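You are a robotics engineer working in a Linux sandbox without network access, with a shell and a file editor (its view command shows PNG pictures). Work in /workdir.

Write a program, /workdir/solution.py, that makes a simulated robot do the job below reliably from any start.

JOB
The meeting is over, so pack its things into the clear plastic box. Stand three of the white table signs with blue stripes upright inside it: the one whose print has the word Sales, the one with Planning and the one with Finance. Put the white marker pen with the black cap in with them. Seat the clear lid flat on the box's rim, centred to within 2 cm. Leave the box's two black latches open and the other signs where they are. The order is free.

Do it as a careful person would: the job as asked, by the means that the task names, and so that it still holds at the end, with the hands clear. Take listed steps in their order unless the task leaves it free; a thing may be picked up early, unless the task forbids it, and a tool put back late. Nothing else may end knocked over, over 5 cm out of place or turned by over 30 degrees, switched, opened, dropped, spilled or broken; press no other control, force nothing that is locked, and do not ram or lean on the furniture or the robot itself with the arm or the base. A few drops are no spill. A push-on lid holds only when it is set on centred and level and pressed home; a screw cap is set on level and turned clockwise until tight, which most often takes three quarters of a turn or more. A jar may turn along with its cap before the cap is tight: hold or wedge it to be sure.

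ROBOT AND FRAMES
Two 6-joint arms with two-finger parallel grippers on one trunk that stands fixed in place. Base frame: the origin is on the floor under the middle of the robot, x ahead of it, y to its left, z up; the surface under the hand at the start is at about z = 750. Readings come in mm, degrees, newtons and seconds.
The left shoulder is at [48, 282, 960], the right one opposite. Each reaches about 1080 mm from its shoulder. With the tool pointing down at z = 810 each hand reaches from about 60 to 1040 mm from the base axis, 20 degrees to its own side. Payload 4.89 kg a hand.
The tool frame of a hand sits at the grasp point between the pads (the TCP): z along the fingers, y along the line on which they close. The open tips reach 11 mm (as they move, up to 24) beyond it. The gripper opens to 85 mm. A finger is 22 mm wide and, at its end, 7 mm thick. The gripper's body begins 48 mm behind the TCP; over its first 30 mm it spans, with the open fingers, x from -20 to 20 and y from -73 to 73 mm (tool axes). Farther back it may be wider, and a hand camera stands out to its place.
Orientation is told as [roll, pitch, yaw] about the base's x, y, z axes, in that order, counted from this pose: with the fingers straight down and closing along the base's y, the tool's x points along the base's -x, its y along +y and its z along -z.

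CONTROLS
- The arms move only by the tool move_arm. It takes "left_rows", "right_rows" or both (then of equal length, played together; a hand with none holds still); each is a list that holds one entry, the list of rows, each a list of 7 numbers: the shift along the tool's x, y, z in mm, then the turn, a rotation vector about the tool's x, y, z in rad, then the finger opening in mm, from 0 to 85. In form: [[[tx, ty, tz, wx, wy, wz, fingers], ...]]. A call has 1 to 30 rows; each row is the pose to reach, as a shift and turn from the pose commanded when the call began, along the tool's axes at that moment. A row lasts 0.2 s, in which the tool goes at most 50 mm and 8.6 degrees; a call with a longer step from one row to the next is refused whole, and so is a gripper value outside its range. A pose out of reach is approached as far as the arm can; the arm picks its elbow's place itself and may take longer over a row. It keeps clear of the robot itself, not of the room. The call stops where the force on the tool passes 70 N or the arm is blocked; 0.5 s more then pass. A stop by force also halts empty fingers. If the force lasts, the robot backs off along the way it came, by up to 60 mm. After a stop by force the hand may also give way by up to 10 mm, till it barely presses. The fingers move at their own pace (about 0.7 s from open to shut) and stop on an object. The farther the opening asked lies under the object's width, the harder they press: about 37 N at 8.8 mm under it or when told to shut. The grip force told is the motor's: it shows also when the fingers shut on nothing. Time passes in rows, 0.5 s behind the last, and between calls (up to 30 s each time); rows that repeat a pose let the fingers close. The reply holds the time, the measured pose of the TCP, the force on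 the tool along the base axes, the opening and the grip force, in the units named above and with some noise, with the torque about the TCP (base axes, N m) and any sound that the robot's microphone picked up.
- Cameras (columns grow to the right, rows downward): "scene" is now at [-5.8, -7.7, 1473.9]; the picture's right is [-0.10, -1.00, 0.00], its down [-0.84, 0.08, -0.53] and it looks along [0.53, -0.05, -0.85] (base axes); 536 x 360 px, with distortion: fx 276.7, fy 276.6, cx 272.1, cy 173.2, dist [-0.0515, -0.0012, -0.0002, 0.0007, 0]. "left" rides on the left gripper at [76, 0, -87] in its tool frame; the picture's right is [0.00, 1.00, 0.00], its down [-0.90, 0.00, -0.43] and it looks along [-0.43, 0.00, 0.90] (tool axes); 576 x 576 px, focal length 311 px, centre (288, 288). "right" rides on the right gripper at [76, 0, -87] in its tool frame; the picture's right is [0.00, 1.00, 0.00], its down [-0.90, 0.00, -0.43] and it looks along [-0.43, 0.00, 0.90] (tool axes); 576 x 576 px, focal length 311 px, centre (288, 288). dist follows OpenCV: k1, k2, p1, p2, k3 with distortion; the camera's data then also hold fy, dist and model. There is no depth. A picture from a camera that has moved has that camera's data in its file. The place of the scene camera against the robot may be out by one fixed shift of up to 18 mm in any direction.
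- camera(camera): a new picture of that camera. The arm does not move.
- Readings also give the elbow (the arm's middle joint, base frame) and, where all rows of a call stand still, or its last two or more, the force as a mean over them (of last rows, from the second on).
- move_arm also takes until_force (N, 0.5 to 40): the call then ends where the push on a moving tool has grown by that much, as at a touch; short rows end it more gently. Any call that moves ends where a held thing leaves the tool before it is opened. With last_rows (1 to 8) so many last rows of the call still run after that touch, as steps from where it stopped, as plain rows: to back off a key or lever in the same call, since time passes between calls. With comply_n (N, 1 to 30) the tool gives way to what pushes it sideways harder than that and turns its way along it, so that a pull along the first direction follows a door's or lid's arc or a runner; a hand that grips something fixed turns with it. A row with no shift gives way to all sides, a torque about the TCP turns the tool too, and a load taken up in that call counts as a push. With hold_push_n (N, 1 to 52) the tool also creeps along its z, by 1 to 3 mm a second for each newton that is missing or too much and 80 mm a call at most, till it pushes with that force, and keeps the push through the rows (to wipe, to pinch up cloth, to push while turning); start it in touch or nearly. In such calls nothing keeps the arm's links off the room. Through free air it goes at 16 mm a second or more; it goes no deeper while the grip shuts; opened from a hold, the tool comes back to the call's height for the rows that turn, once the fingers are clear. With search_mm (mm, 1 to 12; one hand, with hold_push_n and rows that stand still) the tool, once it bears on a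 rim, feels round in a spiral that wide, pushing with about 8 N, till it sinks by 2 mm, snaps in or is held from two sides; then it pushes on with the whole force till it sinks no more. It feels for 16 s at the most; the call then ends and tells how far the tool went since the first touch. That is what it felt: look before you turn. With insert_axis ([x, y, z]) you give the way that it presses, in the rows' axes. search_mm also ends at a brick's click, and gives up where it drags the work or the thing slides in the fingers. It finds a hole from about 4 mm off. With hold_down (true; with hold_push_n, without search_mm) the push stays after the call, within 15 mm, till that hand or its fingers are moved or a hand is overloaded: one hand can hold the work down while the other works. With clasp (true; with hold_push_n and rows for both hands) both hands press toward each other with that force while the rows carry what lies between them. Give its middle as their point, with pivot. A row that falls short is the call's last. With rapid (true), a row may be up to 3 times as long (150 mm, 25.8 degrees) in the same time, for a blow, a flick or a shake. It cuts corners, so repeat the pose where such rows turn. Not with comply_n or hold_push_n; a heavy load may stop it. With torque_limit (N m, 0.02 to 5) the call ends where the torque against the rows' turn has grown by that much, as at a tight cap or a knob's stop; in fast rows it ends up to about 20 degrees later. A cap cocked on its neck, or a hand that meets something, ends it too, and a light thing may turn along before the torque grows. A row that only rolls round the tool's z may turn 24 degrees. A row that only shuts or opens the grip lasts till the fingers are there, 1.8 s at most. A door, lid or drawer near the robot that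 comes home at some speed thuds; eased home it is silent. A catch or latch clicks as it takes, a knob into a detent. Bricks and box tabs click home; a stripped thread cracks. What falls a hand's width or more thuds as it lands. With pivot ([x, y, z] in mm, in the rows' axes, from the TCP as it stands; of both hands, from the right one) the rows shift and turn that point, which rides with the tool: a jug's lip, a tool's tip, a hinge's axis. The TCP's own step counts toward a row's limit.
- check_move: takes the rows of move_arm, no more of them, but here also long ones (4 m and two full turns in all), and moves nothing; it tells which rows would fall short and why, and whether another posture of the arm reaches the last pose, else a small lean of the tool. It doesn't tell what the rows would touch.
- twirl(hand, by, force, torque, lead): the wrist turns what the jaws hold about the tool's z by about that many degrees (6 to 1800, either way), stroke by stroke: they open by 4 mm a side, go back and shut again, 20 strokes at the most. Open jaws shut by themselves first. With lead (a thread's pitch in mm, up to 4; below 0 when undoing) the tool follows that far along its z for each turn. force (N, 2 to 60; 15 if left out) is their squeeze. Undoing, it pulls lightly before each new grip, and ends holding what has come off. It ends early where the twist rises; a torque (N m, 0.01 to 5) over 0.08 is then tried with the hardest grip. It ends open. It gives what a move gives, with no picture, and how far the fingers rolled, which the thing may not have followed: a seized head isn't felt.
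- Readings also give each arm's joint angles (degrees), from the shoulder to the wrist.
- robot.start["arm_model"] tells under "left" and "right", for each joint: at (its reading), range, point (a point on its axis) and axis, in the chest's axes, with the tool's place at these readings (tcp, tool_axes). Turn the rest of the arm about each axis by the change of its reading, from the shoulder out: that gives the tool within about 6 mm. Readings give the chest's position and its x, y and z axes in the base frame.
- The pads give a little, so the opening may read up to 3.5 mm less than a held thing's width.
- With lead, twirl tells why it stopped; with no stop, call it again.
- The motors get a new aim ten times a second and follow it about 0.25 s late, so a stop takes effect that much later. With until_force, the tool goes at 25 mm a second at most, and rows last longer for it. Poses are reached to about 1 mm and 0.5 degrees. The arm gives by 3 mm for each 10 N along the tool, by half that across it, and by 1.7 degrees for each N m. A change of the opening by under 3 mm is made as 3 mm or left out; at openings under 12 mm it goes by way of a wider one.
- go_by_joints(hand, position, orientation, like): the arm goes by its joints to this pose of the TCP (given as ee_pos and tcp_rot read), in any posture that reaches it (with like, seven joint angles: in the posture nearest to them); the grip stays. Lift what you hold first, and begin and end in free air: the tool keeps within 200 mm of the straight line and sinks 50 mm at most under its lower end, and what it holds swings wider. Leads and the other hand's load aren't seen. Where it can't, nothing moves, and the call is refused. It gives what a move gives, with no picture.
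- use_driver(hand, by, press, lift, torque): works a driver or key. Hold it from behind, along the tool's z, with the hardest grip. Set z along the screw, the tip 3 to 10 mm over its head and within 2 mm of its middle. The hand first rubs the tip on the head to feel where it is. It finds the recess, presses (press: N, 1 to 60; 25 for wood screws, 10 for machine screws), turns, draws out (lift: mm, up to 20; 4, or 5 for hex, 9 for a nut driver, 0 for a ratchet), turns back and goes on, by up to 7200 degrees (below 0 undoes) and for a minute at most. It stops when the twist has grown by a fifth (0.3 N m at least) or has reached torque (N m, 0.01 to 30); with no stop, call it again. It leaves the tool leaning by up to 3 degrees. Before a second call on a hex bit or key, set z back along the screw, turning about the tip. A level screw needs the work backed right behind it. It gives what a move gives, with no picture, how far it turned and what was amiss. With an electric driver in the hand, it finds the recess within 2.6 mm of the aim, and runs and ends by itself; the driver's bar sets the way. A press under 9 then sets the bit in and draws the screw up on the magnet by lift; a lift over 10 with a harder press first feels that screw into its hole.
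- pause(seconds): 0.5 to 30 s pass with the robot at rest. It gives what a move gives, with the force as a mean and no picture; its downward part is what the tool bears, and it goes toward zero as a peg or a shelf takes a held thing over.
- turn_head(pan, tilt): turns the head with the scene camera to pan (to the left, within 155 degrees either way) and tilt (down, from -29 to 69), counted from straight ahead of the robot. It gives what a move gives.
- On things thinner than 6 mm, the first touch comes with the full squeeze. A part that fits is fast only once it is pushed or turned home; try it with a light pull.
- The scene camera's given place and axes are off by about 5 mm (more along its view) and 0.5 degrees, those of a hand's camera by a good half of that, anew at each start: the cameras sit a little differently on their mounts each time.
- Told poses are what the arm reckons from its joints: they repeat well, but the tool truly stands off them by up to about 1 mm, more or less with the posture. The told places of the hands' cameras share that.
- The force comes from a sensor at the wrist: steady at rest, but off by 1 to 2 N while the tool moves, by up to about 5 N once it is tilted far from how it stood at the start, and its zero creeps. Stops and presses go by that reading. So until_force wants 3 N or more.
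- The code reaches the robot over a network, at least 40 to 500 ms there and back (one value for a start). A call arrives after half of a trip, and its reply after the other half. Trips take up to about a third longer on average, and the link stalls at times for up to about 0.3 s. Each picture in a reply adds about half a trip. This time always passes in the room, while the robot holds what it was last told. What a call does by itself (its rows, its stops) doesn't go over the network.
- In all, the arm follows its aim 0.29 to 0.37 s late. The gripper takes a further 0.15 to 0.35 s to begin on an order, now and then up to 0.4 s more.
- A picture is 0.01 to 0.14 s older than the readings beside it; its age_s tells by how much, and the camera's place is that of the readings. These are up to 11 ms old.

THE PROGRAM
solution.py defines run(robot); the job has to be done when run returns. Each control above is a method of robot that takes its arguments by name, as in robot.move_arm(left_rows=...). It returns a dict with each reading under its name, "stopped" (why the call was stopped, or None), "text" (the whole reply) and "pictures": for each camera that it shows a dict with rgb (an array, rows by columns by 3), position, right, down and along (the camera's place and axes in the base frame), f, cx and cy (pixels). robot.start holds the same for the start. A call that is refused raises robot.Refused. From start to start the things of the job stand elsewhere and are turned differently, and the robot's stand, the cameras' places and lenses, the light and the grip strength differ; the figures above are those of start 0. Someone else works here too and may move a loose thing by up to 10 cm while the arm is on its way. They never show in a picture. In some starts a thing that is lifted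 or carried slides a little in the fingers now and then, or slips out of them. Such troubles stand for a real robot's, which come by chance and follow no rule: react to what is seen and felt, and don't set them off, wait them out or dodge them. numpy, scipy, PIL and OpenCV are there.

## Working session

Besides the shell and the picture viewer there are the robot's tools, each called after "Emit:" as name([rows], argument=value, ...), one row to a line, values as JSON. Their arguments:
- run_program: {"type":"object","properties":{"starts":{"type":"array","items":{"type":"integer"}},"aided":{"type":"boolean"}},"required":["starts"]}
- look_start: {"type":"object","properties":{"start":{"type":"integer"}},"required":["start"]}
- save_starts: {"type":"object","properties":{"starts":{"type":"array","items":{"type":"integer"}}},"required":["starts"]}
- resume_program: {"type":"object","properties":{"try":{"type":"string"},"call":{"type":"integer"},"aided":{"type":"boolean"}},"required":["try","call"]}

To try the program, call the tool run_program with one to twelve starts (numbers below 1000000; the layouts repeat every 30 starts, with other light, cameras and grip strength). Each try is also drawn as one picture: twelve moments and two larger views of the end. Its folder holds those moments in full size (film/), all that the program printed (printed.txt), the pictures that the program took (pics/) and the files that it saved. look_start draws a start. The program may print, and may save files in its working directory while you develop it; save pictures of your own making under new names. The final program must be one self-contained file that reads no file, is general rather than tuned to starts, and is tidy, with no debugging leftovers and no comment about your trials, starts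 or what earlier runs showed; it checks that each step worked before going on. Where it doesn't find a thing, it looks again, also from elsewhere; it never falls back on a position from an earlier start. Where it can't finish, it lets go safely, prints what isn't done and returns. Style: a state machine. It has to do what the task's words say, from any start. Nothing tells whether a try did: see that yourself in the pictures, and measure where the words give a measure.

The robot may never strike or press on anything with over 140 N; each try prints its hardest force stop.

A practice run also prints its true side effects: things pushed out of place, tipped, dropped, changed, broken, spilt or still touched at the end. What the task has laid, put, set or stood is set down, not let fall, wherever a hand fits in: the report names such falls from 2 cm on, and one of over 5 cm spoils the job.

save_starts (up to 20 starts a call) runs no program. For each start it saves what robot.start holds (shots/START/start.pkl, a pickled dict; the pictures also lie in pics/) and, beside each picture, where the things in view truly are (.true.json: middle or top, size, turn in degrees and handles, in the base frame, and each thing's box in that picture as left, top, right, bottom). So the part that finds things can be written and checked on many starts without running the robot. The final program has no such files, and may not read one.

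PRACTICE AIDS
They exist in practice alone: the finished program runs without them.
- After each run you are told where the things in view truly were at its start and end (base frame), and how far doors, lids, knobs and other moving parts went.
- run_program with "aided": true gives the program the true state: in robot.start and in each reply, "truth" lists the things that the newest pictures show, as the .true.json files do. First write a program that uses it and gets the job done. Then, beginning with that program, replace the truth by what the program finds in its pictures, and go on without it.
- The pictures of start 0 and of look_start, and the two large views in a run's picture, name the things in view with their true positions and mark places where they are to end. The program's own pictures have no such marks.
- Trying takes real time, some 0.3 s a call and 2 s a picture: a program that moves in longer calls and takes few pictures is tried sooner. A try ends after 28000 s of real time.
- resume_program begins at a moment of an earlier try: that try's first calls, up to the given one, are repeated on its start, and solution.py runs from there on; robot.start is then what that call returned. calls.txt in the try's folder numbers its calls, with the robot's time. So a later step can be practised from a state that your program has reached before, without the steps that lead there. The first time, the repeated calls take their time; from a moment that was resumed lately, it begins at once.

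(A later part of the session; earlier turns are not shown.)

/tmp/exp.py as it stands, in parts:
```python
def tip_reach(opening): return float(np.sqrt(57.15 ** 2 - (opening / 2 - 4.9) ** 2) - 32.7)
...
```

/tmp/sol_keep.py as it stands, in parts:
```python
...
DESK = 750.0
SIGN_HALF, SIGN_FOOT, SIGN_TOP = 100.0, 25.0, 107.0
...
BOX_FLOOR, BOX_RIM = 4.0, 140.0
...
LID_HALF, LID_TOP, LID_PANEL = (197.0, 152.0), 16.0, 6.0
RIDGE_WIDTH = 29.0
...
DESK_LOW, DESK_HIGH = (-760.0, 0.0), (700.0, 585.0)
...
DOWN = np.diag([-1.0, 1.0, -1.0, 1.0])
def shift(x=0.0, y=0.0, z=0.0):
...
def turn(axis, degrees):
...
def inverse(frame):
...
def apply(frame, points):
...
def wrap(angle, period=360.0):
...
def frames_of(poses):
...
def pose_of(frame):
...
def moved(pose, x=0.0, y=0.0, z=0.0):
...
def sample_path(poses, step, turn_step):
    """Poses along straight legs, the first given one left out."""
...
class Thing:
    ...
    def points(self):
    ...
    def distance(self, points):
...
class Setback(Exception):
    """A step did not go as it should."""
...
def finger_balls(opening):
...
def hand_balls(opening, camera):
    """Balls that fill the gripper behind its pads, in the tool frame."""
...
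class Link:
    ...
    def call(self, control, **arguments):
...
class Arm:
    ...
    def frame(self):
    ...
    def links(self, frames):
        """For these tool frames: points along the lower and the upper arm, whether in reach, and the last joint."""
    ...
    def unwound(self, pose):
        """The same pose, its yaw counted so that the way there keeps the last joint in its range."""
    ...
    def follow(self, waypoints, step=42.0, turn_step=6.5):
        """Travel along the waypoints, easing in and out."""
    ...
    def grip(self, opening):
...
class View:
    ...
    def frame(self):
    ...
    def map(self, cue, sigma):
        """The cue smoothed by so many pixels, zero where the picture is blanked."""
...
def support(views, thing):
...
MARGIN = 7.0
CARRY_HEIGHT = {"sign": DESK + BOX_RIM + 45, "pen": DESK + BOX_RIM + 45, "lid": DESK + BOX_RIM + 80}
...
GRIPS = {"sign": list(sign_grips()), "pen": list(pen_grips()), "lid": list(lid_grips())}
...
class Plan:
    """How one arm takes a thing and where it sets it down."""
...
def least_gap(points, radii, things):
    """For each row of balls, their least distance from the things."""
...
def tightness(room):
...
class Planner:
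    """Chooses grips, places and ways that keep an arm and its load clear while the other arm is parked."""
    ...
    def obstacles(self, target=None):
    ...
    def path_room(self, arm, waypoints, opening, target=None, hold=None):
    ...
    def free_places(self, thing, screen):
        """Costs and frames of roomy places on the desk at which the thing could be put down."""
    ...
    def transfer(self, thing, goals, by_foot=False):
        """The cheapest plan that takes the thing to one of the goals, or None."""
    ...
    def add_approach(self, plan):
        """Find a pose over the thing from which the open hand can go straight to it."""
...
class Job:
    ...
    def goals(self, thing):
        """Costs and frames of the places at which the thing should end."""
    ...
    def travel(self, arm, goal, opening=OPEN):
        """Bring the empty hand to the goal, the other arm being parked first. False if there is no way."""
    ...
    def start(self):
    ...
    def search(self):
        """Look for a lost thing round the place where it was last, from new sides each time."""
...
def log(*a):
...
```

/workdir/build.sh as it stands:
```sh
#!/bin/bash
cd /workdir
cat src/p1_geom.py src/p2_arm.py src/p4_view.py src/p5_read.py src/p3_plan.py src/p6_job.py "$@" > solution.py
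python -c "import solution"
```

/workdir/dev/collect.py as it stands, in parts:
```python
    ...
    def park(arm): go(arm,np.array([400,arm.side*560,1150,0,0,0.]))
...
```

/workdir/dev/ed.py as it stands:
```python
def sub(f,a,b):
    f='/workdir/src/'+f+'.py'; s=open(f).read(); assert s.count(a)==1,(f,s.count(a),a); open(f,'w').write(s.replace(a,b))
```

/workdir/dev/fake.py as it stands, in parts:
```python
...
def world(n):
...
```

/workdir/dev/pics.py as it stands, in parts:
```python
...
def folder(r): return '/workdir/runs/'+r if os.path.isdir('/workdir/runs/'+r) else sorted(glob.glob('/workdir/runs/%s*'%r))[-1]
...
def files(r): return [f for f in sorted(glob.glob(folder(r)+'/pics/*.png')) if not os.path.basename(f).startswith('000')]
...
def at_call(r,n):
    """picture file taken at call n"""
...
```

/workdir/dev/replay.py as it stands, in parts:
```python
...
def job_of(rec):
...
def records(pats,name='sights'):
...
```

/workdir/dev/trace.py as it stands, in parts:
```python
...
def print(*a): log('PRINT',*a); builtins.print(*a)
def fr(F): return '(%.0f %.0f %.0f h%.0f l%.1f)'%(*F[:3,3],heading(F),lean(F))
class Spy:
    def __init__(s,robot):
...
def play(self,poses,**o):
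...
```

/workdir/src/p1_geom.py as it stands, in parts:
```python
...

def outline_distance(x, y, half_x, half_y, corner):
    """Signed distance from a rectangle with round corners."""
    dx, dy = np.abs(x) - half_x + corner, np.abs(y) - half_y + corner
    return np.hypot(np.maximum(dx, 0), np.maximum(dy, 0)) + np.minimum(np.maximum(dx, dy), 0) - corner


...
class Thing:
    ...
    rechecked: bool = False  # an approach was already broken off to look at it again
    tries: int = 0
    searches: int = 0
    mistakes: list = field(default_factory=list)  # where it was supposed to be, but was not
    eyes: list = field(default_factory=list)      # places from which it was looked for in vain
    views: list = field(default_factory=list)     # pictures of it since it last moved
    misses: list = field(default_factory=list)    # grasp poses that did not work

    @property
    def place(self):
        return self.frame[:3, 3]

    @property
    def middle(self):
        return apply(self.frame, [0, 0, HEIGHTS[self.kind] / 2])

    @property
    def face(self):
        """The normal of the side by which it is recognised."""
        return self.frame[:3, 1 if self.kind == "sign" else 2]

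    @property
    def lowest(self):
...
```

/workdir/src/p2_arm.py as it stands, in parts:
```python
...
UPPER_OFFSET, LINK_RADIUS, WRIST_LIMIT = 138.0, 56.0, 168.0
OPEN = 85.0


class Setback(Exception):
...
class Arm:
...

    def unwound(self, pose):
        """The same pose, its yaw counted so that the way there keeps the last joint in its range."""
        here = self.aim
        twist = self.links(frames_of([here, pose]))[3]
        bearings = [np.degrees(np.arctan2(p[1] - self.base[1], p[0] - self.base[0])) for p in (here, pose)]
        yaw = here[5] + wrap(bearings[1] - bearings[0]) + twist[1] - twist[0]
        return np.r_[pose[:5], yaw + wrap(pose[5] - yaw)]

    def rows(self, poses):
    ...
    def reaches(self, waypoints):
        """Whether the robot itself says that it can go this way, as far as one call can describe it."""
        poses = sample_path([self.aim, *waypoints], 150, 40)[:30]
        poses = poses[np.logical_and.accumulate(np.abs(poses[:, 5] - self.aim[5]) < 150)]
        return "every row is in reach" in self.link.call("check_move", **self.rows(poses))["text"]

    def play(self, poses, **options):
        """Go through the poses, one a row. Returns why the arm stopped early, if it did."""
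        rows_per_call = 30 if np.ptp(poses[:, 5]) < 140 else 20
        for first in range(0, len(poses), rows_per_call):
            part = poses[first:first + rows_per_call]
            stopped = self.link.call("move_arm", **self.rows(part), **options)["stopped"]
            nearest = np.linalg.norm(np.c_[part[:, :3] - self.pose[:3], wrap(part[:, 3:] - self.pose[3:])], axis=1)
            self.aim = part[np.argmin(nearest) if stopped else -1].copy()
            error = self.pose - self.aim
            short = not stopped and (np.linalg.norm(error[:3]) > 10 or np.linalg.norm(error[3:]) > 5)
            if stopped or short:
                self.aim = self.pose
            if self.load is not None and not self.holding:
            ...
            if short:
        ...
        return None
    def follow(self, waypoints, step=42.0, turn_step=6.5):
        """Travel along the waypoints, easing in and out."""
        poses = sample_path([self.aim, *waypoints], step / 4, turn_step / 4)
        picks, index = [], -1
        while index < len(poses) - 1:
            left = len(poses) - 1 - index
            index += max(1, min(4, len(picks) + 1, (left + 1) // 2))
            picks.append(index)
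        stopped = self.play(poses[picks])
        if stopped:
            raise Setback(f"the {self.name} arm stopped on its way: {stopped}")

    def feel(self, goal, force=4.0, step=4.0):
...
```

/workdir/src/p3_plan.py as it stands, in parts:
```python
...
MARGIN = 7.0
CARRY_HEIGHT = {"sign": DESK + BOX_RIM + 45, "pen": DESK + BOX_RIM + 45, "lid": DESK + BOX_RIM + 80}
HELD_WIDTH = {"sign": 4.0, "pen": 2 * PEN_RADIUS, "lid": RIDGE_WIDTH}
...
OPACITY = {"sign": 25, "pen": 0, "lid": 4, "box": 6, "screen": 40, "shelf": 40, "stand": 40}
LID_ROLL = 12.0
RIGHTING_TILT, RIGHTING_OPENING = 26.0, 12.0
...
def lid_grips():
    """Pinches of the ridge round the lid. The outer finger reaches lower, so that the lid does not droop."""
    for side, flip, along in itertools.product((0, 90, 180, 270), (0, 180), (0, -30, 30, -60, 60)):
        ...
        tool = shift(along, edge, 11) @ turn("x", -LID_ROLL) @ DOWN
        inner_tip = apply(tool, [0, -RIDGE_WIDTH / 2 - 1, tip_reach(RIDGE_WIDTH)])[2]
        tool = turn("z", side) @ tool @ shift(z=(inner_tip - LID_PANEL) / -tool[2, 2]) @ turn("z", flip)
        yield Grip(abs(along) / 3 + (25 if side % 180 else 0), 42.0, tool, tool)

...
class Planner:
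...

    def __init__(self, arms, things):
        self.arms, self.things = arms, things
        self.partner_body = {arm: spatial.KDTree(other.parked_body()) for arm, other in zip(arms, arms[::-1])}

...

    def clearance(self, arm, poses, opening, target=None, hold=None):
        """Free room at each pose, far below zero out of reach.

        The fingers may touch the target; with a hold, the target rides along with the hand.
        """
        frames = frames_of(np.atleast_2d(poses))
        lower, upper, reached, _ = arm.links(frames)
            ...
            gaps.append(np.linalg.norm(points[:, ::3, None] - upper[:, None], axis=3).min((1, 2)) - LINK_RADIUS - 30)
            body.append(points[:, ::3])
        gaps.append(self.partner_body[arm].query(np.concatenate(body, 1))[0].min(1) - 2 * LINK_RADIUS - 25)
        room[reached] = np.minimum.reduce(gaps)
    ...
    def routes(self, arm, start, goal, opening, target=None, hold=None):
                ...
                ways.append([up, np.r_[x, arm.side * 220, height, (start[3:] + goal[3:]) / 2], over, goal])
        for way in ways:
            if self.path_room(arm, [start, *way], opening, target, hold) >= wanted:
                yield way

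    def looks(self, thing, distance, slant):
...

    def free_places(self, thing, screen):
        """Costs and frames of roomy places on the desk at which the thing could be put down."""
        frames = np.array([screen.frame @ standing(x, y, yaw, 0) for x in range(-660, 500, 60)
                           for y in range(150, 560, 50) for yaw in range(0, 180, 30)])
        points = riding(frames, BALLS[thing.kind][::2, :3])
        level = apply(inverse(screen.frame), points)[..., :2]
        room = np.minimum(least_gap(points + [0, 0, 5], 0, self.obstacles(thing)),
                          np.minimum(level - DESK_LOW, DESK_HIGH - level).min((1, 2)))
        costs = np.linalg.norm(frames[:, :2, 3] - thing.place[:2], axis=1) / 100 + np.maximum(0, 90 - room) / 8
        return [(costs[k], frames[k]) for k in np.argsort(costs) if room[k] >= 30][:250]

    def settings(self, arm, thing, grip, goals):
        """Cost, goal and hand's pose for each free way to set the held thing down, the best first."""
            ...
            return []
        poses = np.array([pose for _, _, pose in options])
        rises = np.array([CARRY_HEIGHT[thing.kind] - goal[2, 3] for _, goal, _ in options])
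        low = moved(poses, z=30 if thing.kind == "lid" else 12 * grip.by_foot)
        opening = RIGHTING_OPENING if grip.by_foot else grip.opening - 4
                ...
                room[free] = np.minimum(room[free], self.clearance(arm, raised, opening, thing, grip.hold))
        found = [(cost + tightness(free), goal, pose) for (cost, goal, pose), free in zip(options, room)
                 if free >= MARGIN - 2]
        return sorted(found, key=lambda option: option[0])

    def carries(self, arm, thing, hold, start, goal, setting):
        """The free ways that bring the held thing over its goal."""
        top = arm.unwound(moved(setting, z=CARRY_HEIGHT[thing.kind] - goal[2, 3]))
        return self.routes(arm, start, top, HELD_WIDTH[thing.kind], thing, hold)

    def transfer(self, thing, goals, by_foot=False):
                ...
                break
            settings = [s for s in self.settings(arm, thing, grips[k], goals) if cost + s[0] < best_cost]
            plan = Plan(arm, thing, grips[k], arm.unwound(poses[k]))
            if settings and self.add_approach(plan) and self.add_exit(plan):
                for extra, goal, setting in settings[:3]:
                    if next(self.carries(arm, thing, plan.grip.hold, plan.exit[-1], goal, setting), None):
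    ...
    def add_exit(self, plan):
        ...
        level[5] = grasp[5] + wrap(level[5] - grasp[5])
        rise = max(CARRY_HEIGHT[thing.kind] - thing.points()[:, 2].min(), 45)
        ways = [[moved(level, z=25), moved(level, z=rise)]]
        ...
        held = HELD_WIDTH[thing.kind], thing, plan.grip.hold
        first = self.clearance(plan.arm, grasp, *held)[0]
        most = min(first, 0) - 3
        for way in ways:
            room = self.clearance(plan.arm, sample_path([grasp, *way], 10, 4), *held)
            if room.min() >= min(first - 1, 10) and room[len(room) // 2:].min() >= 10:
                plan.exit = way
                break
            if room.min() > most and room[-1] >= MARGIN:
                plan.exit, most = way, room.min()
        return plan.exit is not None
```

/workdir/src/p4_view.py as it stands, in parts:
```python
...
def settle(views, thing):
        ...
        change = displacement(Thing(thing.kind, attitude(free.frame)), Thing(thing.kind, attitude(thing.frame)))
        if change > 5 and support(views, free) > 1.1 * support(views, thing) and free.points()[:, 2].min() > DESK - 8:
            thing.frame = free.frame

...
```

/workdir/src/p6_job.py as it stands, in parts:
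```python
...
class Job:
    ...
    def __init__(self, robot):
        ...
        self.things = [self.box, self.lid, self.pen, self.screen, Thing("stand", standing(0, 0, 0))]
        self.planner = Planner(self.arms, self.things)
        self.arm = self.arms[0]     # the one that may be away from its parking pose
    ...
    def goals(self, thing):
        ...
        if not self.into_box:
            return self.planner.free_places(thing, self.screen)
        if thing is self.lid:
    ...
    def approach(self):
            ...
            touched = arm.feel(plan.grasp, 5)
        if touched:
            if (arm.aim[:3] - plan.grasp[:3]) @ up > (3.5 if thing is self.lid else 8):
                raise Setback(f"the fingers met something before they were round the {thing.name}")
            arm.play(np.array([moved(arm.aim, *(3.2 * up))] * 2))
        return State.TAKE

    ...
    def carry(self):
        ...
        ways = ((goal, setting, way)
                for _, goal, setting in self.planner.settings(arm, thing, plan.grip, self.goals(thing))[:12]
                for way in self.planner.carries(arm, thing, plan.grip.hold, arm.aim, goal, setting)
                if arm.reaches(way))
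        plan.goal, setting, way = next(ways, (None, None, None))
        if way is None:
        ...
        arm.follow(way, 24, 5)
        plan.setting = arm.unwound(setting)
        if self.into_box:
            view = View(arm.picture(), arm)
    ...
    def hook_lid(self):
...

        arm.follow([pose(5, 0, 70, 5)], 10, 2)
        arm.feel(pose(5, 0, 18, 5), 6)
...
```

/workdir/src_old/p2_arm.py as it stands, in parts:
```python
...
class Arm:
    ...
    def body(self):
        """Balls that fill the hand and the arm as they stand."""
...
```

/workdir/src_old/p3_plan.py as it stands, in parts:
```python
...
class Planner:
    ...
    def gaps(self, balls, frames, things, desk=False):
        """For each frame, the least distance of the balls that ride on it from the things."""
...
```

```bash
cd /workdir && cat > /tmp/e1.py <<'EOF'
from ed import sub
# geometry
sub('p1_geom','''def outline_distance(''','''def about(waypoints, pivot):
    """The way from the first waypoint on, bent so that this point of the tool's frame goes straight."""
    waypoints = np.array(waypoints)
    waypoints[:, :3] += frames_of(waypoints)[:, :3, :3] @ pivot
    poses = sample_path(waypoints, np.inf, 15)
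    poses[:, :3] -= frames_of(poses)[:, :3, :3] @ pivot
    return list(poses)


def outline_distance(''')
# arm
sub('p2_arm','''    def unwound(self, pose):
        """The same pose, its yaw counted so that the way there keeps the last joint in its range."""
        here = self.aim
        twist = self.links(frames_of([here, pose]))[3]
        bearings = [np.degrees(np.arctan2(p[1] - self.base[1], p[0] - self.base[0])) for p in (here, pose)]
        yaw = here[5] + wrap(bearings[1] - bearings[0]) + twist[1] - twist[0]
        return np.r_[pose[:5], yaw + wrap(pose[5] - yaw)]
''','''    def unwound(self, poses, start=None):
        """The same poses, their yaws counted so that the way there keeps the last joint in its range."""
        both = np.vstack([self.aim if start is None else start, poses])
        bearings = np.degrees(np.arctan2(both[:, 1] - self.base[1], both[:, 0] - self.base[0]))
        twists = self.links(frames_of(both))[3]
        yaws = both[0, 5] + wrap(bearings - bearings[0]) + twists - twists[0]
        both[:, 5] = yaws + wrap(both[:, 5] - yaws)
        return both[1:].reshape(np.shape(poses))
''')
sub('p2_arm','''        rows_per_call = 30 if np.ptp(poses[:, 5]) < 140 else 20
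        for first in range(0, len(poses), rows_per_call):
            part = poses[first:first + rows_per_call]
''','''        for first in range(0, len(poses), ROWS_PER_CALL):
            part = poses[first:first + ROWS_PER_CALL]
''')
sub('p2_arm','''            error = self.pose - self.aim
            short = not stopped and (np.linalg.norm(error[:3]) > 10 or np.linalg.norm(error[3:]) > 5)
''','''            if not stopped and not self.arrived:
                self.link.call("pause", seconds=1)
            short = not stopped and not self.arrived
''')
sub('p2_arm','''    @property
    def holding(self):''','''    @property
    def arrived(self):
        error = self.pose - self.aim
        return np.linalg.norm(error[:3]) < 10 and np.linalg.norm(error[3:]) < 5

    @property
    def holding(self):''')
sub('p2_arm','''        """Travel along the waypoints, easing in and out."""
        poses = sample_path([self.aim, *waypoints], step / 4, turn_step / 4)
        picks, index = [], -1
        while index < len(poses) - 1:
            left = len(poses) - 1 - index
            index += max(1, min(4, len(picks) + 1, (left + 1) // 2))
            picks.append(index)
        stopped = self.play(poses[picks])
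        if stopped:
            raise Setback(f"the {self.name} arm stopped on its way: {stopped}")
''','''        """Travel along the waypoints, easing in and out in each call."""
        poses = sample_path([self.aim, *waypoints], step / 4, turn_step / 4)
        for part in np.array_split(poses, 1 + len(poses) // (3 * ROWS_PER_CALL)):
            picks, index = [], -1
            while index < len(part) - 1:
                index += min(4, len(picks) + 1, (len(part) - index) // 2)
                picks.append(index)
            stopped = self.play(part[picks])
            if stopped:
                raise Setback(f"the {self.name} arm stopped on its way: {stopped}")
''')
sub('p2_arm','OPEN = 85.0\n','OPEN = 85.0\nROWS_PER_CALL = 30\n')
sub('p2_arm','150, 40)[:30]','150, 40)[:ROWS_PER_CALL]')
# planner
sub('p3_plan','CARRY_HEIGHT = {"sign": DESK + BOX_RIM + 45, "pen": DESK + BOX_RIM + 45, "lid": DESK + BOX_RIM + 80}','CARRY_HEIGHT = DESK + BOX_RIM + 45')
sub('p3_plan','LID_ROLL = 12.0','LID_ROLL = 16.0')
sub('p3_plan','''The outer finger reaches lower, so that the lid does not droop."""''','''The outer finger reaches its lower edge, so that the lid does not droop."""''')
sub('p3_plan','''        inner_tip = apply(tool, [0, -RIDGE_WIDTH / 2 - 1, tip_reach(RIDGE_WIDTH)])[2]
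        tool = turn("z", side) @ tool @ shift(z=(inner_tip - LID_PANEL) / -tool[2, 2]) @ turn("z", flip)
''','''        outer_tip = apply(tool, [0, RIDGE_WIDTH / 2 + 2, tip_reach(RIDGE_WIDTH)])[2]
        tool = turn("z", side) @ tool @ shift(z=outer_tip / -tool[2, 2]) @ turn("z", flip)
''')
sub('p3_plan','''    def __init__(self, arms, things):
        self.arms, self.things = arms, things
''','''    def __init__(self, arms, things, screen):
        self.arms, self.things, self.screen = arms, things, screen
''')
sub('p3_plan','''    def clearance(self''','''    def inside_desk(self, points):
        """How far each point lies within the desk's edges."""
        level = apply(inverse(self.screen.frame), points)[..., :2]
        return np.minimum(level - DESK_LOW, DESK_HIGH - level).min(-1)

    def clearance(self''')
sub('p3_plan','''the target rides along with the hand.
''','''the target rides along with the hand
        and has to stay over the desk.
''')
sub('p3_plan','''            body.append(points[:, ::3])
''','''            gaps.append(self.inside_desk(points.mean(1)) + 10)
            body.append(points[:, ::3])
''')
sub('p3_plan','''        for way in ways:
            if self.path_room(arm, [start, *way], opening, target, hold) >= wanted:''','''        for way in ways:
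            if hold is not None:
                way = about([start, *way], inverse(hold)[:3, 3])
            if self.path_room(arm, [start, *way], opening, target, hold) >= wanted:''')
sub('p3_plan','def free_places(self, thing, screen):','def free_places(self, thing):')
sub('p3_plan','np.array([screen.frame @','np.array([self.screen.frame @')
sub('p3_plan','''        level = apply(inverse(screen.frame), points)[..., :2]
        room = np.minimum(least_gap(points + [0, 0, 5], 0, self.obstacles(thing)),
                          np.minimum(level - DESK_LOW, DESK_HIGH - level).min((1, 2)))
''','''        room = np.minimum(least_gap(points + [0, 0, 5], 0, self.obstacles(thing)), self.inside_desk(points).min(1))
''')
sub('p3_plan','def settings(self, arm, thing, grip, goals):','def settings(self, arm, thing, grip, start, goals):')
sub('p3_plan','''        poses = np.array([pose for _, _, pose in options])
        rises = np.array([CARRY_HEIGHT[thing.kind] - goal[2, 3] for _, goal, _ in options])
''','''        poses = arm.unwound([pose for _, _, pose in options], start)
        rises = np.array([CARRY_HEIGHT - goal[2, 3] for _, goal, _ in options])
''')
sub('p3_plan','''        found = [(cost + tightness(free), goal, pose) for (cost, goal, pose), free in zip(options, room)
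                 if free >= MARGIN - 2]
''','''        found = [(cost + tightness(free) + abs(pose[5] - start[5]) / 60, goal, pose)
                 for (cost, goal, _), pose, free in zip(options, poses, room) if free >= MARGIN - 2]
''')
sub('p3_plan','''        top = arm.unwound(moved(setting, z=CARRY_HEIGHT[thing.kind] - goal[2, 3]))
''','''        top = moved(setting, z=CARRY_HEIGHT - goal[2, 3])
''')
sub('p3_plan','''            settings = [s for s in self.settings(arm, thing, grips[k], goals) if cost + s[0] < best_cost]
            plan = Plan(arm, thing, grips[k], arm.unwound(poses[k]))
''','''            plan = Plan(arm, thing, grips[k], arm.unwound(poses[k]))
            settings = [s for s in self.settings(arm, thing, plan.grip, plan.grasp, goals) if cost + s[0] < best_cost]
''')
sub('p3_plan','max(CARRY_HEIGHT[thing.kind] - thing.points()[:, 2].min(), 45)','max(CARRY_HEIGHT - thing.lowest, 45)')
sub('p3_plan','''        first = self.clearance(plan.arm, grasp, *held)[0]
        most = min(first, 0) - 3
        for way in ways:
            room = self.clearance(plan.arm, sample_path([grasp, *way], 10, 4), *held)
            if room.min() >= min(first - 1, 10) and room[len(room) // 2:].min() >= 10:
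                plan.exit = way
                break
            if room.min() > most and room[-1] >= MARGIN:
                plan.exit, most = way, room.min()
        return plan.exit is not None
''','''        first, best = min(self.clearance(plan.arm, grasp, *held)[0], 10), -np.inf
        for way in ways:
            detour = np.linalg.norm(way[-1][:2] - level[:2]) / 35 + 4 * (way is not ways[0])
            if first + 5 - detour <= best:
                break
            room = self.clearance(plan.arm, sample_path([grasp, *way], 10, 4), *held)
            merit = min(room.min(), first) + min(room[len(room) // 2:].min(), 10) / 2 - detour
            if merit > best and room.min() > min(first, 0) - 5 and room[-1] >= MARGIN:
                plan.exit, best = way, merit
        return plan.exit is not None
''')
# job
sub('p6_job','Planner(self.arms, self.things)','Planner(self.arms, self.things, self.screen)')
sub('p6_job','free_places(thing, self.screen)','free_places(thing)')
sub('p6_job','settings(arm, thing, plan.grip, self.goals(thing))','settings(arm, thing, plan.grip, arm.aim, self.goals(thing))')
sub('p6_job','''        plan.goal, setting, way = next(ways, (None, None, None))''','''        plan.goal, plan.setting, way = next(ways, (None, None, None))''')
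sub('p6_job','''        plan.setting = arm.unwound(setting)
''','')
sub('p6_job','''        if touched:
            if (arm.aim[:3] - plan.grasp[:3]) @ up > (3.5 if thing is self.lid else 8):
                raise Setback(f"the fingers met something before they were round the {thing.name}")
            arm.play(np.array([moved(arm.aim, *(3.2 * up))] * 2))
''','''        if touched and (arm.aim[:3] - plan.grasp[:3]) @ up > (4.5 if thing is self.lid else 8):
            raise Setback(f"the fingers met something before they were round the {thing.name}")
        if touched and thing is not self.lid:
            arm.play(np.array([moved(arm.aim, *(3.2 * up))] * 2))
''')
sub('p6_job','arm.follow([pose(5, 0, 70, 5)], 10, 2)','arm.follow([pose(5, 0, 55, 5)], 10, 2)')
sub('p4_view','''        if change > 5 and support(views, free) > 1.1 * support(views, thing) and free.points()[:, 2].min() > DESK - 8:
''','''        if (change > (5 if thing.kind == "lid" else 11) and free.lowest > DESK - 10
                and support(views, free) > 1.1 * support(views, thing)):
''')
EOF
./py /tmp/e1.py && ./build.sh dev/trace.py && cat > /tmp/t5.py <<'EOF'
from replay import *
recs=list(records(['021_start21']))
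rec=[r for r in recs if r['things'][r['index']][2]=='Sales'][-1]
j,th=job_of(rec); j.planner.screen=j.screen
for t in j.things: print(t.kind,t.name,fr(t.frame),t.lost)
for a in j.arms: a.aim=a.park.copy(); a.mount=rec['arms'][a.name].mount; print(a.base,a.mount[:3,3])
import pickle
grips=[g for g in GRIPS['sign'] if not g.by_foot]
frames=th.frame@np.array([g.reach for g in grips]); poses=np.array([pose_of(f) for f in frames])
for a in j.arms:
    room=j.planner.clearance(a,poses,34,th); k=np.argsort(-room)[:12]
    print(a.name); 
    for i in k: print('  ',room[i].round(1),poses[i].round(),grips[i].cost)
t0=time.time(); p=j.planner.transfer(th,j.goals(th)); print(p and (p.arm.name,p.grasp,p.exit),time.time()-t0)
w=world(21); 
for t in w.things: print(t.kind,t.name,fr(t.frame),t.lost)
print([a.base for a in w.arms])
EOF
./py /tmp/t5.py
```

```text
box box (550 214 750 h89 l0.0) False
lid lid (453 -279 750 h8 l0.0) False
pen pen (569 100 754 h-0 l0.0) False
screen screen (839 22 750 h90 l0.0) False
stand  (0 0 750 h0 l0.0) False
shelf  (856 -485 750 h90 l0.0) False
sign Sales (806 -266 750 h89 l0.0) False
sign Planning (553 246 754 h89 l0.0) False
sign Finance (487 249 754 h89 l0.0) False
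sign other sign (651 649 750 h104 l0.0) False
[ 60.  420.  959.8] [ 76.12  -0.32 -86.42]
[  60.  -420.   959.8] [ 76.01  -0.11 -86.26]
left
   -0.3 [ 801. -236.  850.   33.    0.  -91.] 17.5
   -0.3 [ 801. -236.  850.  -33.   -0.   89.] 17.5
   -0.4 [ 801. -293.  850.  -34.   13.   81.] 19.375
   -0.4 [ 801. -293.  850.   34.  -13.  -99.] 19.375
   -0.7 [ 802. -206.  850.  -33.   -0.   89.] 20.0
   -0.7 [ 802. -206.  850.   33.    0.  -91.] 20.0
   -0.8 [ 801. -263.  850.   34.  -13.  -99.] 16.875
   -0.8 [ 801. -263.  850.  -34.   13.   81.] 16.875
   -1.0 [ 802. -186.  850.  -33.   -0.   89.] 21.666666666666664
   -1.0 [ 802. -186.  850.   33.    0.  -91.] 21.666666666666664
   -1.2 [ 801. -233.  850.  -34.   13.   81.] 19.375
   -1.2 [ 801. -233.  850.   34.  -13.  -99.] 19.375
right
   1.2 [ 800. -346.  850.   33.    0.  -91.] 21.666666666666664
   0.9 [ 800. -326.  850.  -33.   -0.   89.] 20.0
   0.9 [ 800. -326.  850.   33.    0.  -91.] 20.0
   0.7 [ 800. -346.  850.  -33.   -0.   89.] 21.666666666666664
   0.5 [ 800. -296.  850.   33.    0.  -91.] 17.5
   0.5 [ 800. -296.  850.  -33.   -0.   89.] 17.5
   0.5 [ 800. -348.  850.   34.   13.  -82.] 23.541666666666664
   0.3 [ 800. -343.  850.  -34.   13.   81.] 23.541666666666664
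   0.3 [ 800. -343.  850.   34.  -13.  -99.] 23.541666666666664
   0.2 [ 800. -328.  850.   34.   13.  -82.] 21.875
   0.1 [ 801. -266.  850.   33.    0.  -91.] 14.999999999999998
   0.1 [ 801. -266.  850.  -33.   -0.   89.] 14.999999999999998
None 0.1675875186920166
box box (549 214 750 h-91 l0.0) False
lid lid (453 -279 750 h8 l0.0) False
pen pen (517 480 750 h0 l0.0) False
screen screen (839 22 750 h90 l0.0) False
stand  (0 0 750 h0 l0.0) False
shelf  (855 -485 750 h90 l0.0) False
sign Sales (806 -266 750 h89 l0.0) False
sign Planning (581 -584 750 h-124 l0.0) False
sign Finance (334 64 750 h77 l0.0) False
sign other sign (650 650 750 h-76 l0.0) False
[array([ 60.1, 420.1, 960.2]), array([  60.1, -419.9,  960.2])]
```

```bash
cd /workdir && grep -n 'Sales' runs/021_start21/log.txt | cut -c1-170; cat > /tmp/t6.py <<'EOF'
from pics import *
import re
r='021_start21'
ns=[int(re.search(r'sight #(\d+)',l)[1]) for l in open(folder(r)+'/log.txt') if 'sight' in l and ('Sales' in l)]
fs=[at_call(r,n) for n in ns]
print(ns,fs)
import os
os.system('python dev/mont.py /tmp/m.png 2 1 '+' '.join(fs[:2]+files(r)[7:9]))
EOF
./py /tmp/t6.py
```

```text
8:#42-47 t87 cpu1.1 INSPECT Sales (806 -266 750 h89 l0.0) sure=1 lost=0 done=0 err [0.0, 0.5, -0.5] yaw+0.3 truetilt 0 
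51:    sight #130 Sales ok str 0.78 share 1.00 moved 1.0 leg 0.69 [0.92 0.71 0.63] 
52:#127-130 t230 cpu0.9 INSPECT Sales (806 -266 750 h89 l0.0) sure=1 lost=0 done=0 err [0.3, -0.5, -0.5] yaw+0.2 truetilt 0 
53:#130-130 t230 cpu0.5 PLAN Sales None 
82:    sight #186 Sales ok str 0.76 share 1.00 moved 0.8 leg 0.69 [0.93 0.69 0.65] 
83:#181-186 t356 cpu1.1 INSPECT Sales (806 -266 750 h89 l0.0) sure=1 lost=0 done=0 err [0.3, 0.2, -0.5] yaw+0.3 truetilt 0 
84:#186-186 t356 cpu0.5 PLAN Sales None 
85:    sight #189 Sales ok str 0.75 share 1.00 moved 0.7 leg 0.69 [0.94 0.72 0.67] 
86:#186-189 t358 cpu1.0 INSPECT Sales (806 -266 750 h89 l0.0) sure=1 lost=0 done=0 err [-0.0, -0.2, -0.5] yaw+0.4 truetilt 0 
87:#189-189 t358 cpu0.5 PLAN Sales None 
88:PRINT Not done: the Sales sign is not standing in the box; the lid is not seated on the box.
[130, 186, 189] ['/workdir/runs/021_start21/pics/156_left.png', '/workdir/runs/021_start21/pics/220_right.png', '/workdir/runs/021_start21/pics/223_right.png']
```

View /tmp/m.png

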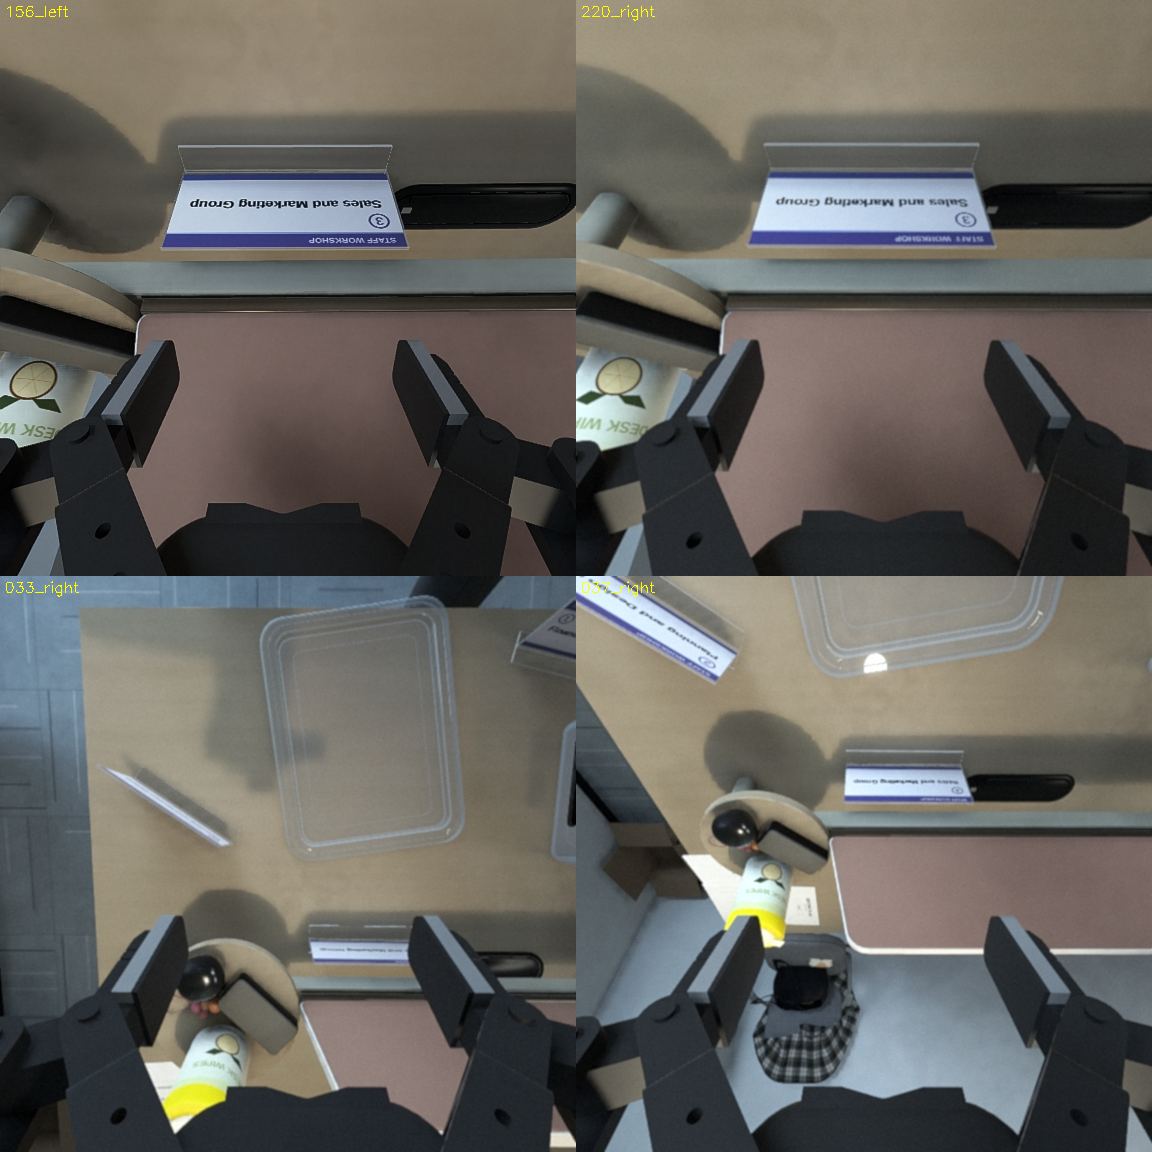

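```bash
cd /workdir && grep -n "def sign_grips" -A12 src_old/*.py | head -40; cat >> /tmp/t5.py <<'EOF'
a=j.arms[1]
for opening in (34,26,20,16):
  for depth in (15,9):
    out=[]
    for roll in (18,26,33,40,46):
        tool=th.frame@shift(0,0,SIGN_TOP-depth)@turn('x',-roll)@DOWN@shift(z=-10)
        hb=hand_balls(opening,a.mount[:3,3]); fb=finger_balls(opening)
        dh=j.screen.distance(apply(tool,hb[:,:3]))-hb[:,3]; df=j.screen.distance(apply(tool,fb[:,:3]))-fb[:,3]
        ds=th.distance(apply(tool,fb[:,:3]))-fb[:,3]
        out.append('r%d hand %.0f fing %.0f sign %.0f'%(roll,dh.min(),df.min(),ds.min()))
    print(opening,depth,' | '.join(out))
EOF
./py /tmp/t5.py | tail -8
```

```text
src_old/p3_plan.py:142:    def sign_grips(sign):
src_old/p3_plan.py-143-        """Cost, opening, tool frame and the sign's frame in the closed hand, for pinches of the top edge."""
src_old/p3_plan.py-144-        for along, flip, pitch, roll in itertools.product(
src_old/p3_plan.py-145-                (0, -30, 30, -60, 60, -80, 80), (0, 180), (0, -15, 15, -30, 30, -42, 42),
src_old/p3_plan.py-146-                (0, -10, 10, -18, 18, -26, 26, -33, 33)):
src_old/p3_plan.py-147-            edge = shift(along, 0, SIGN_TOP - 15)
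src_old/p3_plan.py-148-            hand = turn("z", flip) @ turn("y", pitch) @ DOWN @ shift(z=-10 if roll else 0)
src_old/p3_plan.py-149-            cost = abs(along) / 12 + abs(pitch) / 8 + abs(roll) / 2.2
src_old/p3_plan.py-150-            yield (cost, 34.0, sign.frame @ edge @ turn("x", roll) @ hand, inverse(edge @ hand))
src_old/p3_plan.py-151-
src_old/p3_plan.py-152-    @staticmethod
src_old/p3_plan.py-153-    def pen_grips(pen):
src_old/p3_plan.py-154-        for along, flip, pitch, roll, opening in itertools.product(
34 15 r18 hand -9 fing -4 sign 10 | r26 hand -3 fing -2 sign 8 | r33 hand 3 fing -1 sign 6 | r40 hand 9 fing -3 sign 4 | r46 hand 14 fing -2 sign 2
34 9 r18 hand -9 fing -4 sign 11 | r26 hand -3 fing -4 sign 8 | r33 hand 3 fing -3 sign 6 | r40 hand 9 fing -3 sign 4 | r46 hand 14 fing -2 sign 2
26 15 r18 hand -8 fing -1 sign 6 | r26 hand -0 fing 1 sign 4 | r33 hand 6 fing 3 sign 2 | r40 hand 11 fing 1 sign 0 | r46 hand 16 fing 1 sign -2
26 9 r18 hand -8 fing -1 sign 7 | r26 hand 1 fing 0 sign 4 | r33 hand 6 fing -0 sign 2 | r40 hand 11 fing -0 sign 0 | r46 hand 16 fing 0 sign -2
20 15 r18 hand -8 fing 2 sign 3 | r26 hand 1 fing 4 sign 1 | r33 hand 8 fing 5 sign -0 | r40 hand 13 fing 4 sign -2 | r46 hand 18 fing 3 sign -4
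20 9 r18 hand -8 fing 2 sign 4 | r26 hand 3 fing 3 sign 2 | r33 hand 8 fing 2 sign -0 | r40 hand 13 fing 2 sign -2 | r46 hand 18 fing 2 sign -4
16 15 r18 hand -7 fing 4 sign 1 | r26 hand 3 fing 5 sign -1 | r33 hand 9 fing 7 sign -2 | r40 hand 15 fing 6 sign -4 | r46 hand 19 fing 5 sign -6
16 9 r18 hand -7 fing 4 sign 2 | r26 hand 4 fing 5 sign -0 | r33 hand 10 fing 4 sign -2 | r40 hand 15 fing 4 sign -4 | r46 hand 19 fing 4 sign -6
```

```bash
cd /workdir && cat > /tmp/e1.py <<'EOF'
from ed import sub
sub('p3_plan','MARGIN = 7.0\n','MARGIN, SNUG_MARGIN = 7.0, 2.0\n')
sub('p3_plan','LOOK_HEIGHT =','SNUG_OPENING = {"sign": 24.0, "pen": 26.0, "lid": 38.0}\nLOOK_HEIGHT =')
sub('p3_plan','-26, 26, -33, 33):','-26, 26, -33, 33, -38, 38):')
sub('p3_plan','''    grasp: np.ndarray
    hover''','''    opening: float
    grasp: np.ndarray
    hover''')
sub('p3_plan','''    def transfer(self, thing, goals, by_foot=False):
        """The cheapest plan that takes the thing to one of the goals, or None."""
        grips = [grip for grip in GRIPS[thing.kind] if grip.by_foot == by_foot]
''','''    def transfer(self, thing, goals, by_foot, snug):
        """The cheapest plan that takes the thing to one of the goals, or None. A snug one needs less room."""
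        grips = [grip for grip in GRIPS[thing.kind] if grip.by_foot == by_foot]
        opening, margin = (SNUG_OPENING[thing.kind], SNUG_MARGIN) if snug else (grips[0].opening, MARGIN)
''')
sub('p3_plan','''self.clearance(arm, poses, grips[0].opening, thing)
            total = costs + tightness(room) +''','''self.clearance(arm, poses, opening, thing)
            total = costs + (1 + 5 * snug) * tightness(room) +''')
sub('p3_plan','np.flatnonzero((room >= MARGIN) &','np.flatnonzero((room >= margin) &')
sub('p3_plan','Plan(arm, thing, grips[k], arm.unwound(poses[k]))','Plan(arm, thing, grips[k], opening, arm.unwound(poses[k]))')
sub('p3_plan','self.add_approach(plan) and','self.add_approach(plan, margin) and')
sub('p3_plan','def add_approach(self, plan):','def add_approach(self, plan, margin):')
sub('p3_plan','plan.grip.opening, plan.thing) >= MARGIN - 1','plan.opening, plan.thing) >= margin - 1')
sub('p6_job','''        for self.into_box, by_foot in ways:
            self.transfer = self.planner.transfer(thing, self.goals(thing), by_foot)
''','''        for snug, (self.into_box, by_foot) in itertools.product((False, True), ways):
            self.transfer = self.planner.transfer(thing, self.goals(thing), by_foot, snug)
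''')
sub('p6_job','self.travel(arm, peek, plan.grip.opening)','self.travel(arm, peek, plan.opening)')
sub('p6_job','''            arm.grip(plan.grip.opening)
            raise''','''            arm.grip(plan.opening)
            raise''')
EOF
./py /tmp/e1.py && ./build.sh dev/trace.py && cat > /tmp/t7.py <<'EOF'
from fake import *
import sys
rng=np.random.default_rng(0)
for n in (map(int,sys.argv[1:]) if sys.argv[1:] else range(30)):
    j=world(n); out=[]
    for name in ['pen','Sales','Planning','Finance','lid']:
        th=j.by[name]; t0=time.time(); j.subject=th
        if name=='lid':
            j.packed=lambda:True
        st=j.plan(); p=j.transfer
        if p is None: out.append('%s NONE'%name); continue
        out.append('%s %s%s%s r%.0f,%.0f y%+.0f x%d %.1fs'%(name[:3],p.arm.name[0],'' if j.into_box else ' DESK',' SNUG'*(p.opening<p.grip.opening),*p.grasp[3:5],p.setting[5]-p.grasp[5],len(p.exit),time.time()-t0))
        th.frame=p.goal; th.placed=True
    print(n,' | '.join(out))
EOF
./py /tmp/t7.py
```

```text
0 pen l r-8,-0 y-3 x2 0.7s | Sal r r-10,-15 y-1 x4 0.8s | Pla r r0,30 y-133 x2 0.6s | Fin l r0,-0 y+100 x2 1.7s | lid r r-16,-0 y+79 x2 0.2s
1 pen l r0,15 y-17 x2 0.8s | Sal r r26,-0 y+156 x4 0.6s | Pla r r0,-0 y+116 x2 0.9s | Fin l r0,-0 y-40 x2 1.3s | lid r r-16,-0 y+70 x2 0.1s
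2 pen l r14,15 y-186 x2 1.1s | Sal r r0,-15 y+13 x4 0.3s | Pla r r0,-0 y-50 x2 0.6s | Fin l r0,-0 y+10 x2 1.4s | lid r r-16,-0 y+83 x2 0.1s
3 pen l r0,-0 y+3 x2 0.4s | Sal l r18,-0 y-9 x4 0.7s | Pla r r0,-0 y-61 x2 1.0s | Fin l r0,-0 y+7 x2 0.9s | lid r r-16,-0 y+85 x2 0.2s
4 pen l r-19,-0 y+19 x2 0.7s | Sal r r0,-0 y+26 x2 0.2s | Pla r r0,-0 y+65 x2 1.2s | Fin l r0,-0 y+32 x2 1.3s | lid r r-16,-0 y+101 x2 0.1s
5 pen l r0,-0 y+1 x2 0.3s | Sal r r0,-0 y-1 x4 0.3s | Pla r r0,-0 y+110 x2 1.3s | Fin l r0,-0 y-18 x2 1.2s | lid r r16,-0 y-97 x2 0.2s
6 pen l r0,-0 y-6 x2 0.5s | Sal r r10,-0 y+12 x4 0.3s | Pla r r0,-0 y+122 x2 1.5s | Fin l r0,-0 y-86 x2 1.1s | lid r r-16,-0 y+76 x2 0.1s
7 pen l r0,-0 y+1 x2 0.3s | Sal r r-10,-0 y-5 x2 0.2s | Pla r r0,-0 y+24 x2 1.1s | Fin l r10,-0 y+18 x2 1.4s | lid r r-16,-0 y+83 x2 0.1s
8 pen l r-8,-0 y+23 x2 0.7s | Sal r r-18,-0 y+11 x4 0.4s | Pla r r0,15 y-40 x2 0.3s | Fin l r0,-0 y+35 x2 1.6s | lid r r-16,-0 y+105 x2 0.2s
9 pen l r-14,-0 y+17 x2 0.3s | Sal r r0,-0 y-6 x4 0.3s | Pla r r0,-0 y-23 x2 0.4s | Fin r r0,-0 y+26 x2 1.8s | lid r r-16,-0 y+99 x2 0.1s
10 pen l r0,-0 y+1 x2 0.3s | Sal l r-26,-0 y-8 x4 0.5s | Pla r r0,-0 y+25 x2 0.9s | Fin l r0,-0 y-2 x2 1.2s | lid r r16,-0 y-97 x4 0.2s
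11 pen l r0,-0 y+1 x2 0.2s | Sal r r10,-0 y-17 x4 0.5s | Pla r r0,-0 y-24 x2 0.8s | Fin l r0,-0 y+11 x2 0.8s | lid r r-16,-0 y+83 x2 0.1s
12 pen l r0,-0 y+1 x2 0.3s | Sal r r-18,-0 y-11 x4 0.3s | Pla r r0,-0 y+31 x2 1.0s | Fin l r0,-0 y+24 x2 1.5s | lid r r-16,-0 y+83 x2 0.1s
13 pen l r0,-0 y+1 x2 0.3s | Sal r r0,-0 y-22 x4 0.3s | Pla r r0,-0 y+73 x2 1.2s | Fin l r0,-0 y+18 x2 1.5s | lid r r-16,-0 y+83 x2 0.1s
14 pen l r0,-0 y+1 x2 0.3s | Sal r r0,-0 y-8 x2 0.2s | Pla r r0,-0 y+64 x2 1.0s | Fin l r0,-0 y+29 x2 1.0s | lid r r-16,-0 y+83 x2 0.1s
15 pen l r-8,-0 y-6 x2 0.6s | Sal r r0,-0 y-29 x4 0.2s | Pla r r0,-0 y+75 x2 1.1s | Fin l r0,-0 y-7 x2 1.4s | lid r r16,-0 y-104 x2 0.2s
16 pen l r0,-0 y-6 x2 0.4s | Sal r r0,-0 y-2 x2 0.3s | Pla r r0,-0 y-50 x2 0.6s | Fin l r0,-0 y-2 x2 1.0s | lid r r-16,-0 y+76 x2 0.1s
17 pen l r0,-0 y+1 x2 0.3s | Sal r r0,-0 y-22 x4 0.3s | Pla r r0,-0 y-21 x2 0.9s | Fin l r-10,-0 y+9 x2 0.4s | lid r r-16,-0 y+83 x2 0.1s
18 pen l r0,-0 y+1 x2 0.4s | Sal r r-18,-0 y-13 x4 0.5s | Pla r r0,-0 y+3 x2 0.8s | Fin l r0,-0 y-4 x2 1.3s | lid r r16,-0 y-97 x2 0.2s
19 pen l r0,-0 y-3 x2 0.5s | Sal r r0,-0 y-26 x4 0.3s | Pla r r0,-0 y-2 x2 0.9s | Fin l r10,-0 y+8 x2 1.2s | lid r r-16,-0 y+79 x2 0.1s
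20 pen l r0,-0 y-88 x2 0.6s | Sal r r-10,-0 y-89 x4 0.3s | Pla r r0,-0 y-28 x2 1.1s | Fin l r-10,-0 y-90 x4 0.6s | lid r r-16,-0 y-6 x2 0.1s
21 pen l r-19,-0 y-1 x2 1.7s | Sal r SNUG r-38,-0 y+0 x4 0.7s | Pla r r0,-0 y+33 x2 0.8s | Fin l r-10,-0 y+12 x2 0.7s | lid r r-16,-0 y+81 x2 0.1s
22 pen l r0,-0 y-9 x2 0.3s | Sal r r0,-0 y+2 x2 0.2s | Pla r r0,-0 y+82 x2 0.8s | Fin l r0,-0 y-10 x2 0.9s | lid r r-16,-0 y+73 x2 0.1s
23 pen l r0,-0 y-3 x2 0.9s | Sal r r0,30 y+0 x2 0.6s | Pla r r0,15 y+61 x2 2.4s | Fin l r0,-0 y-14 x2 1.2s | lid r r-16,-0 y+79 x2 0.2s
24 pen l r0,-0 y+1 x2 0.3s | Sal r r-18,-0 y+0 x4 0.3s | Pla r r0,-0 y-53 x2 0.6s | Fin l r0,-0 y+37 x2 1.3s | lid r r16,-0 y-97 x2 0.2s
25 pen l r0,-0 y+1 x2 0.3s | Sal r r0,-0 y-24 x4 0.3s | Pla r r0,-0 y+53 x2 1.2s | Fin l r0,-0 y+48 x2 1.3s | lid r r-16,-0 y+83 x2 0.1s
26 pen l r0,-0 y-12 x2 0.4s | Sal r r-10,-0 y-21 x2 0.3s | Pla r r0,-0 y+101 x2 1.1s | Fin l r0,-0 y+13 x2 1.0s | lid r r-16,-0 y+70 x2 0.1s
27 pen l r0,-0 y-12 x2 0.4s | Sal r r0,-15 y-14 x2 0.5s | Pla r r0,15 y-4 x2 1.2s | Fin l r0,-0 y+6 x2 1.1s | lid r r-16,-0 y+70 x2 0.2s
28 pen l r8,0 y-181 x2 1.5s | Sal r r0,-0 y-24 x4 0.3s | Pla r r0,-0 y+120 x2 1.3s | Fin l r0,-0 y-3 x2 1.0s | lid r r-16,-0 y+81 x2 0.1s
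29 pen l r0,-0 y+1 x2 0.3s | Sal r r0,-0 y-22 x4 0.2s | Pla r r0,-0 y-35 x2 1.0s | Fin l r0,-0 y+31 x2 1.1s | lid r r-16,-0 y+83 x2 0.1s
```

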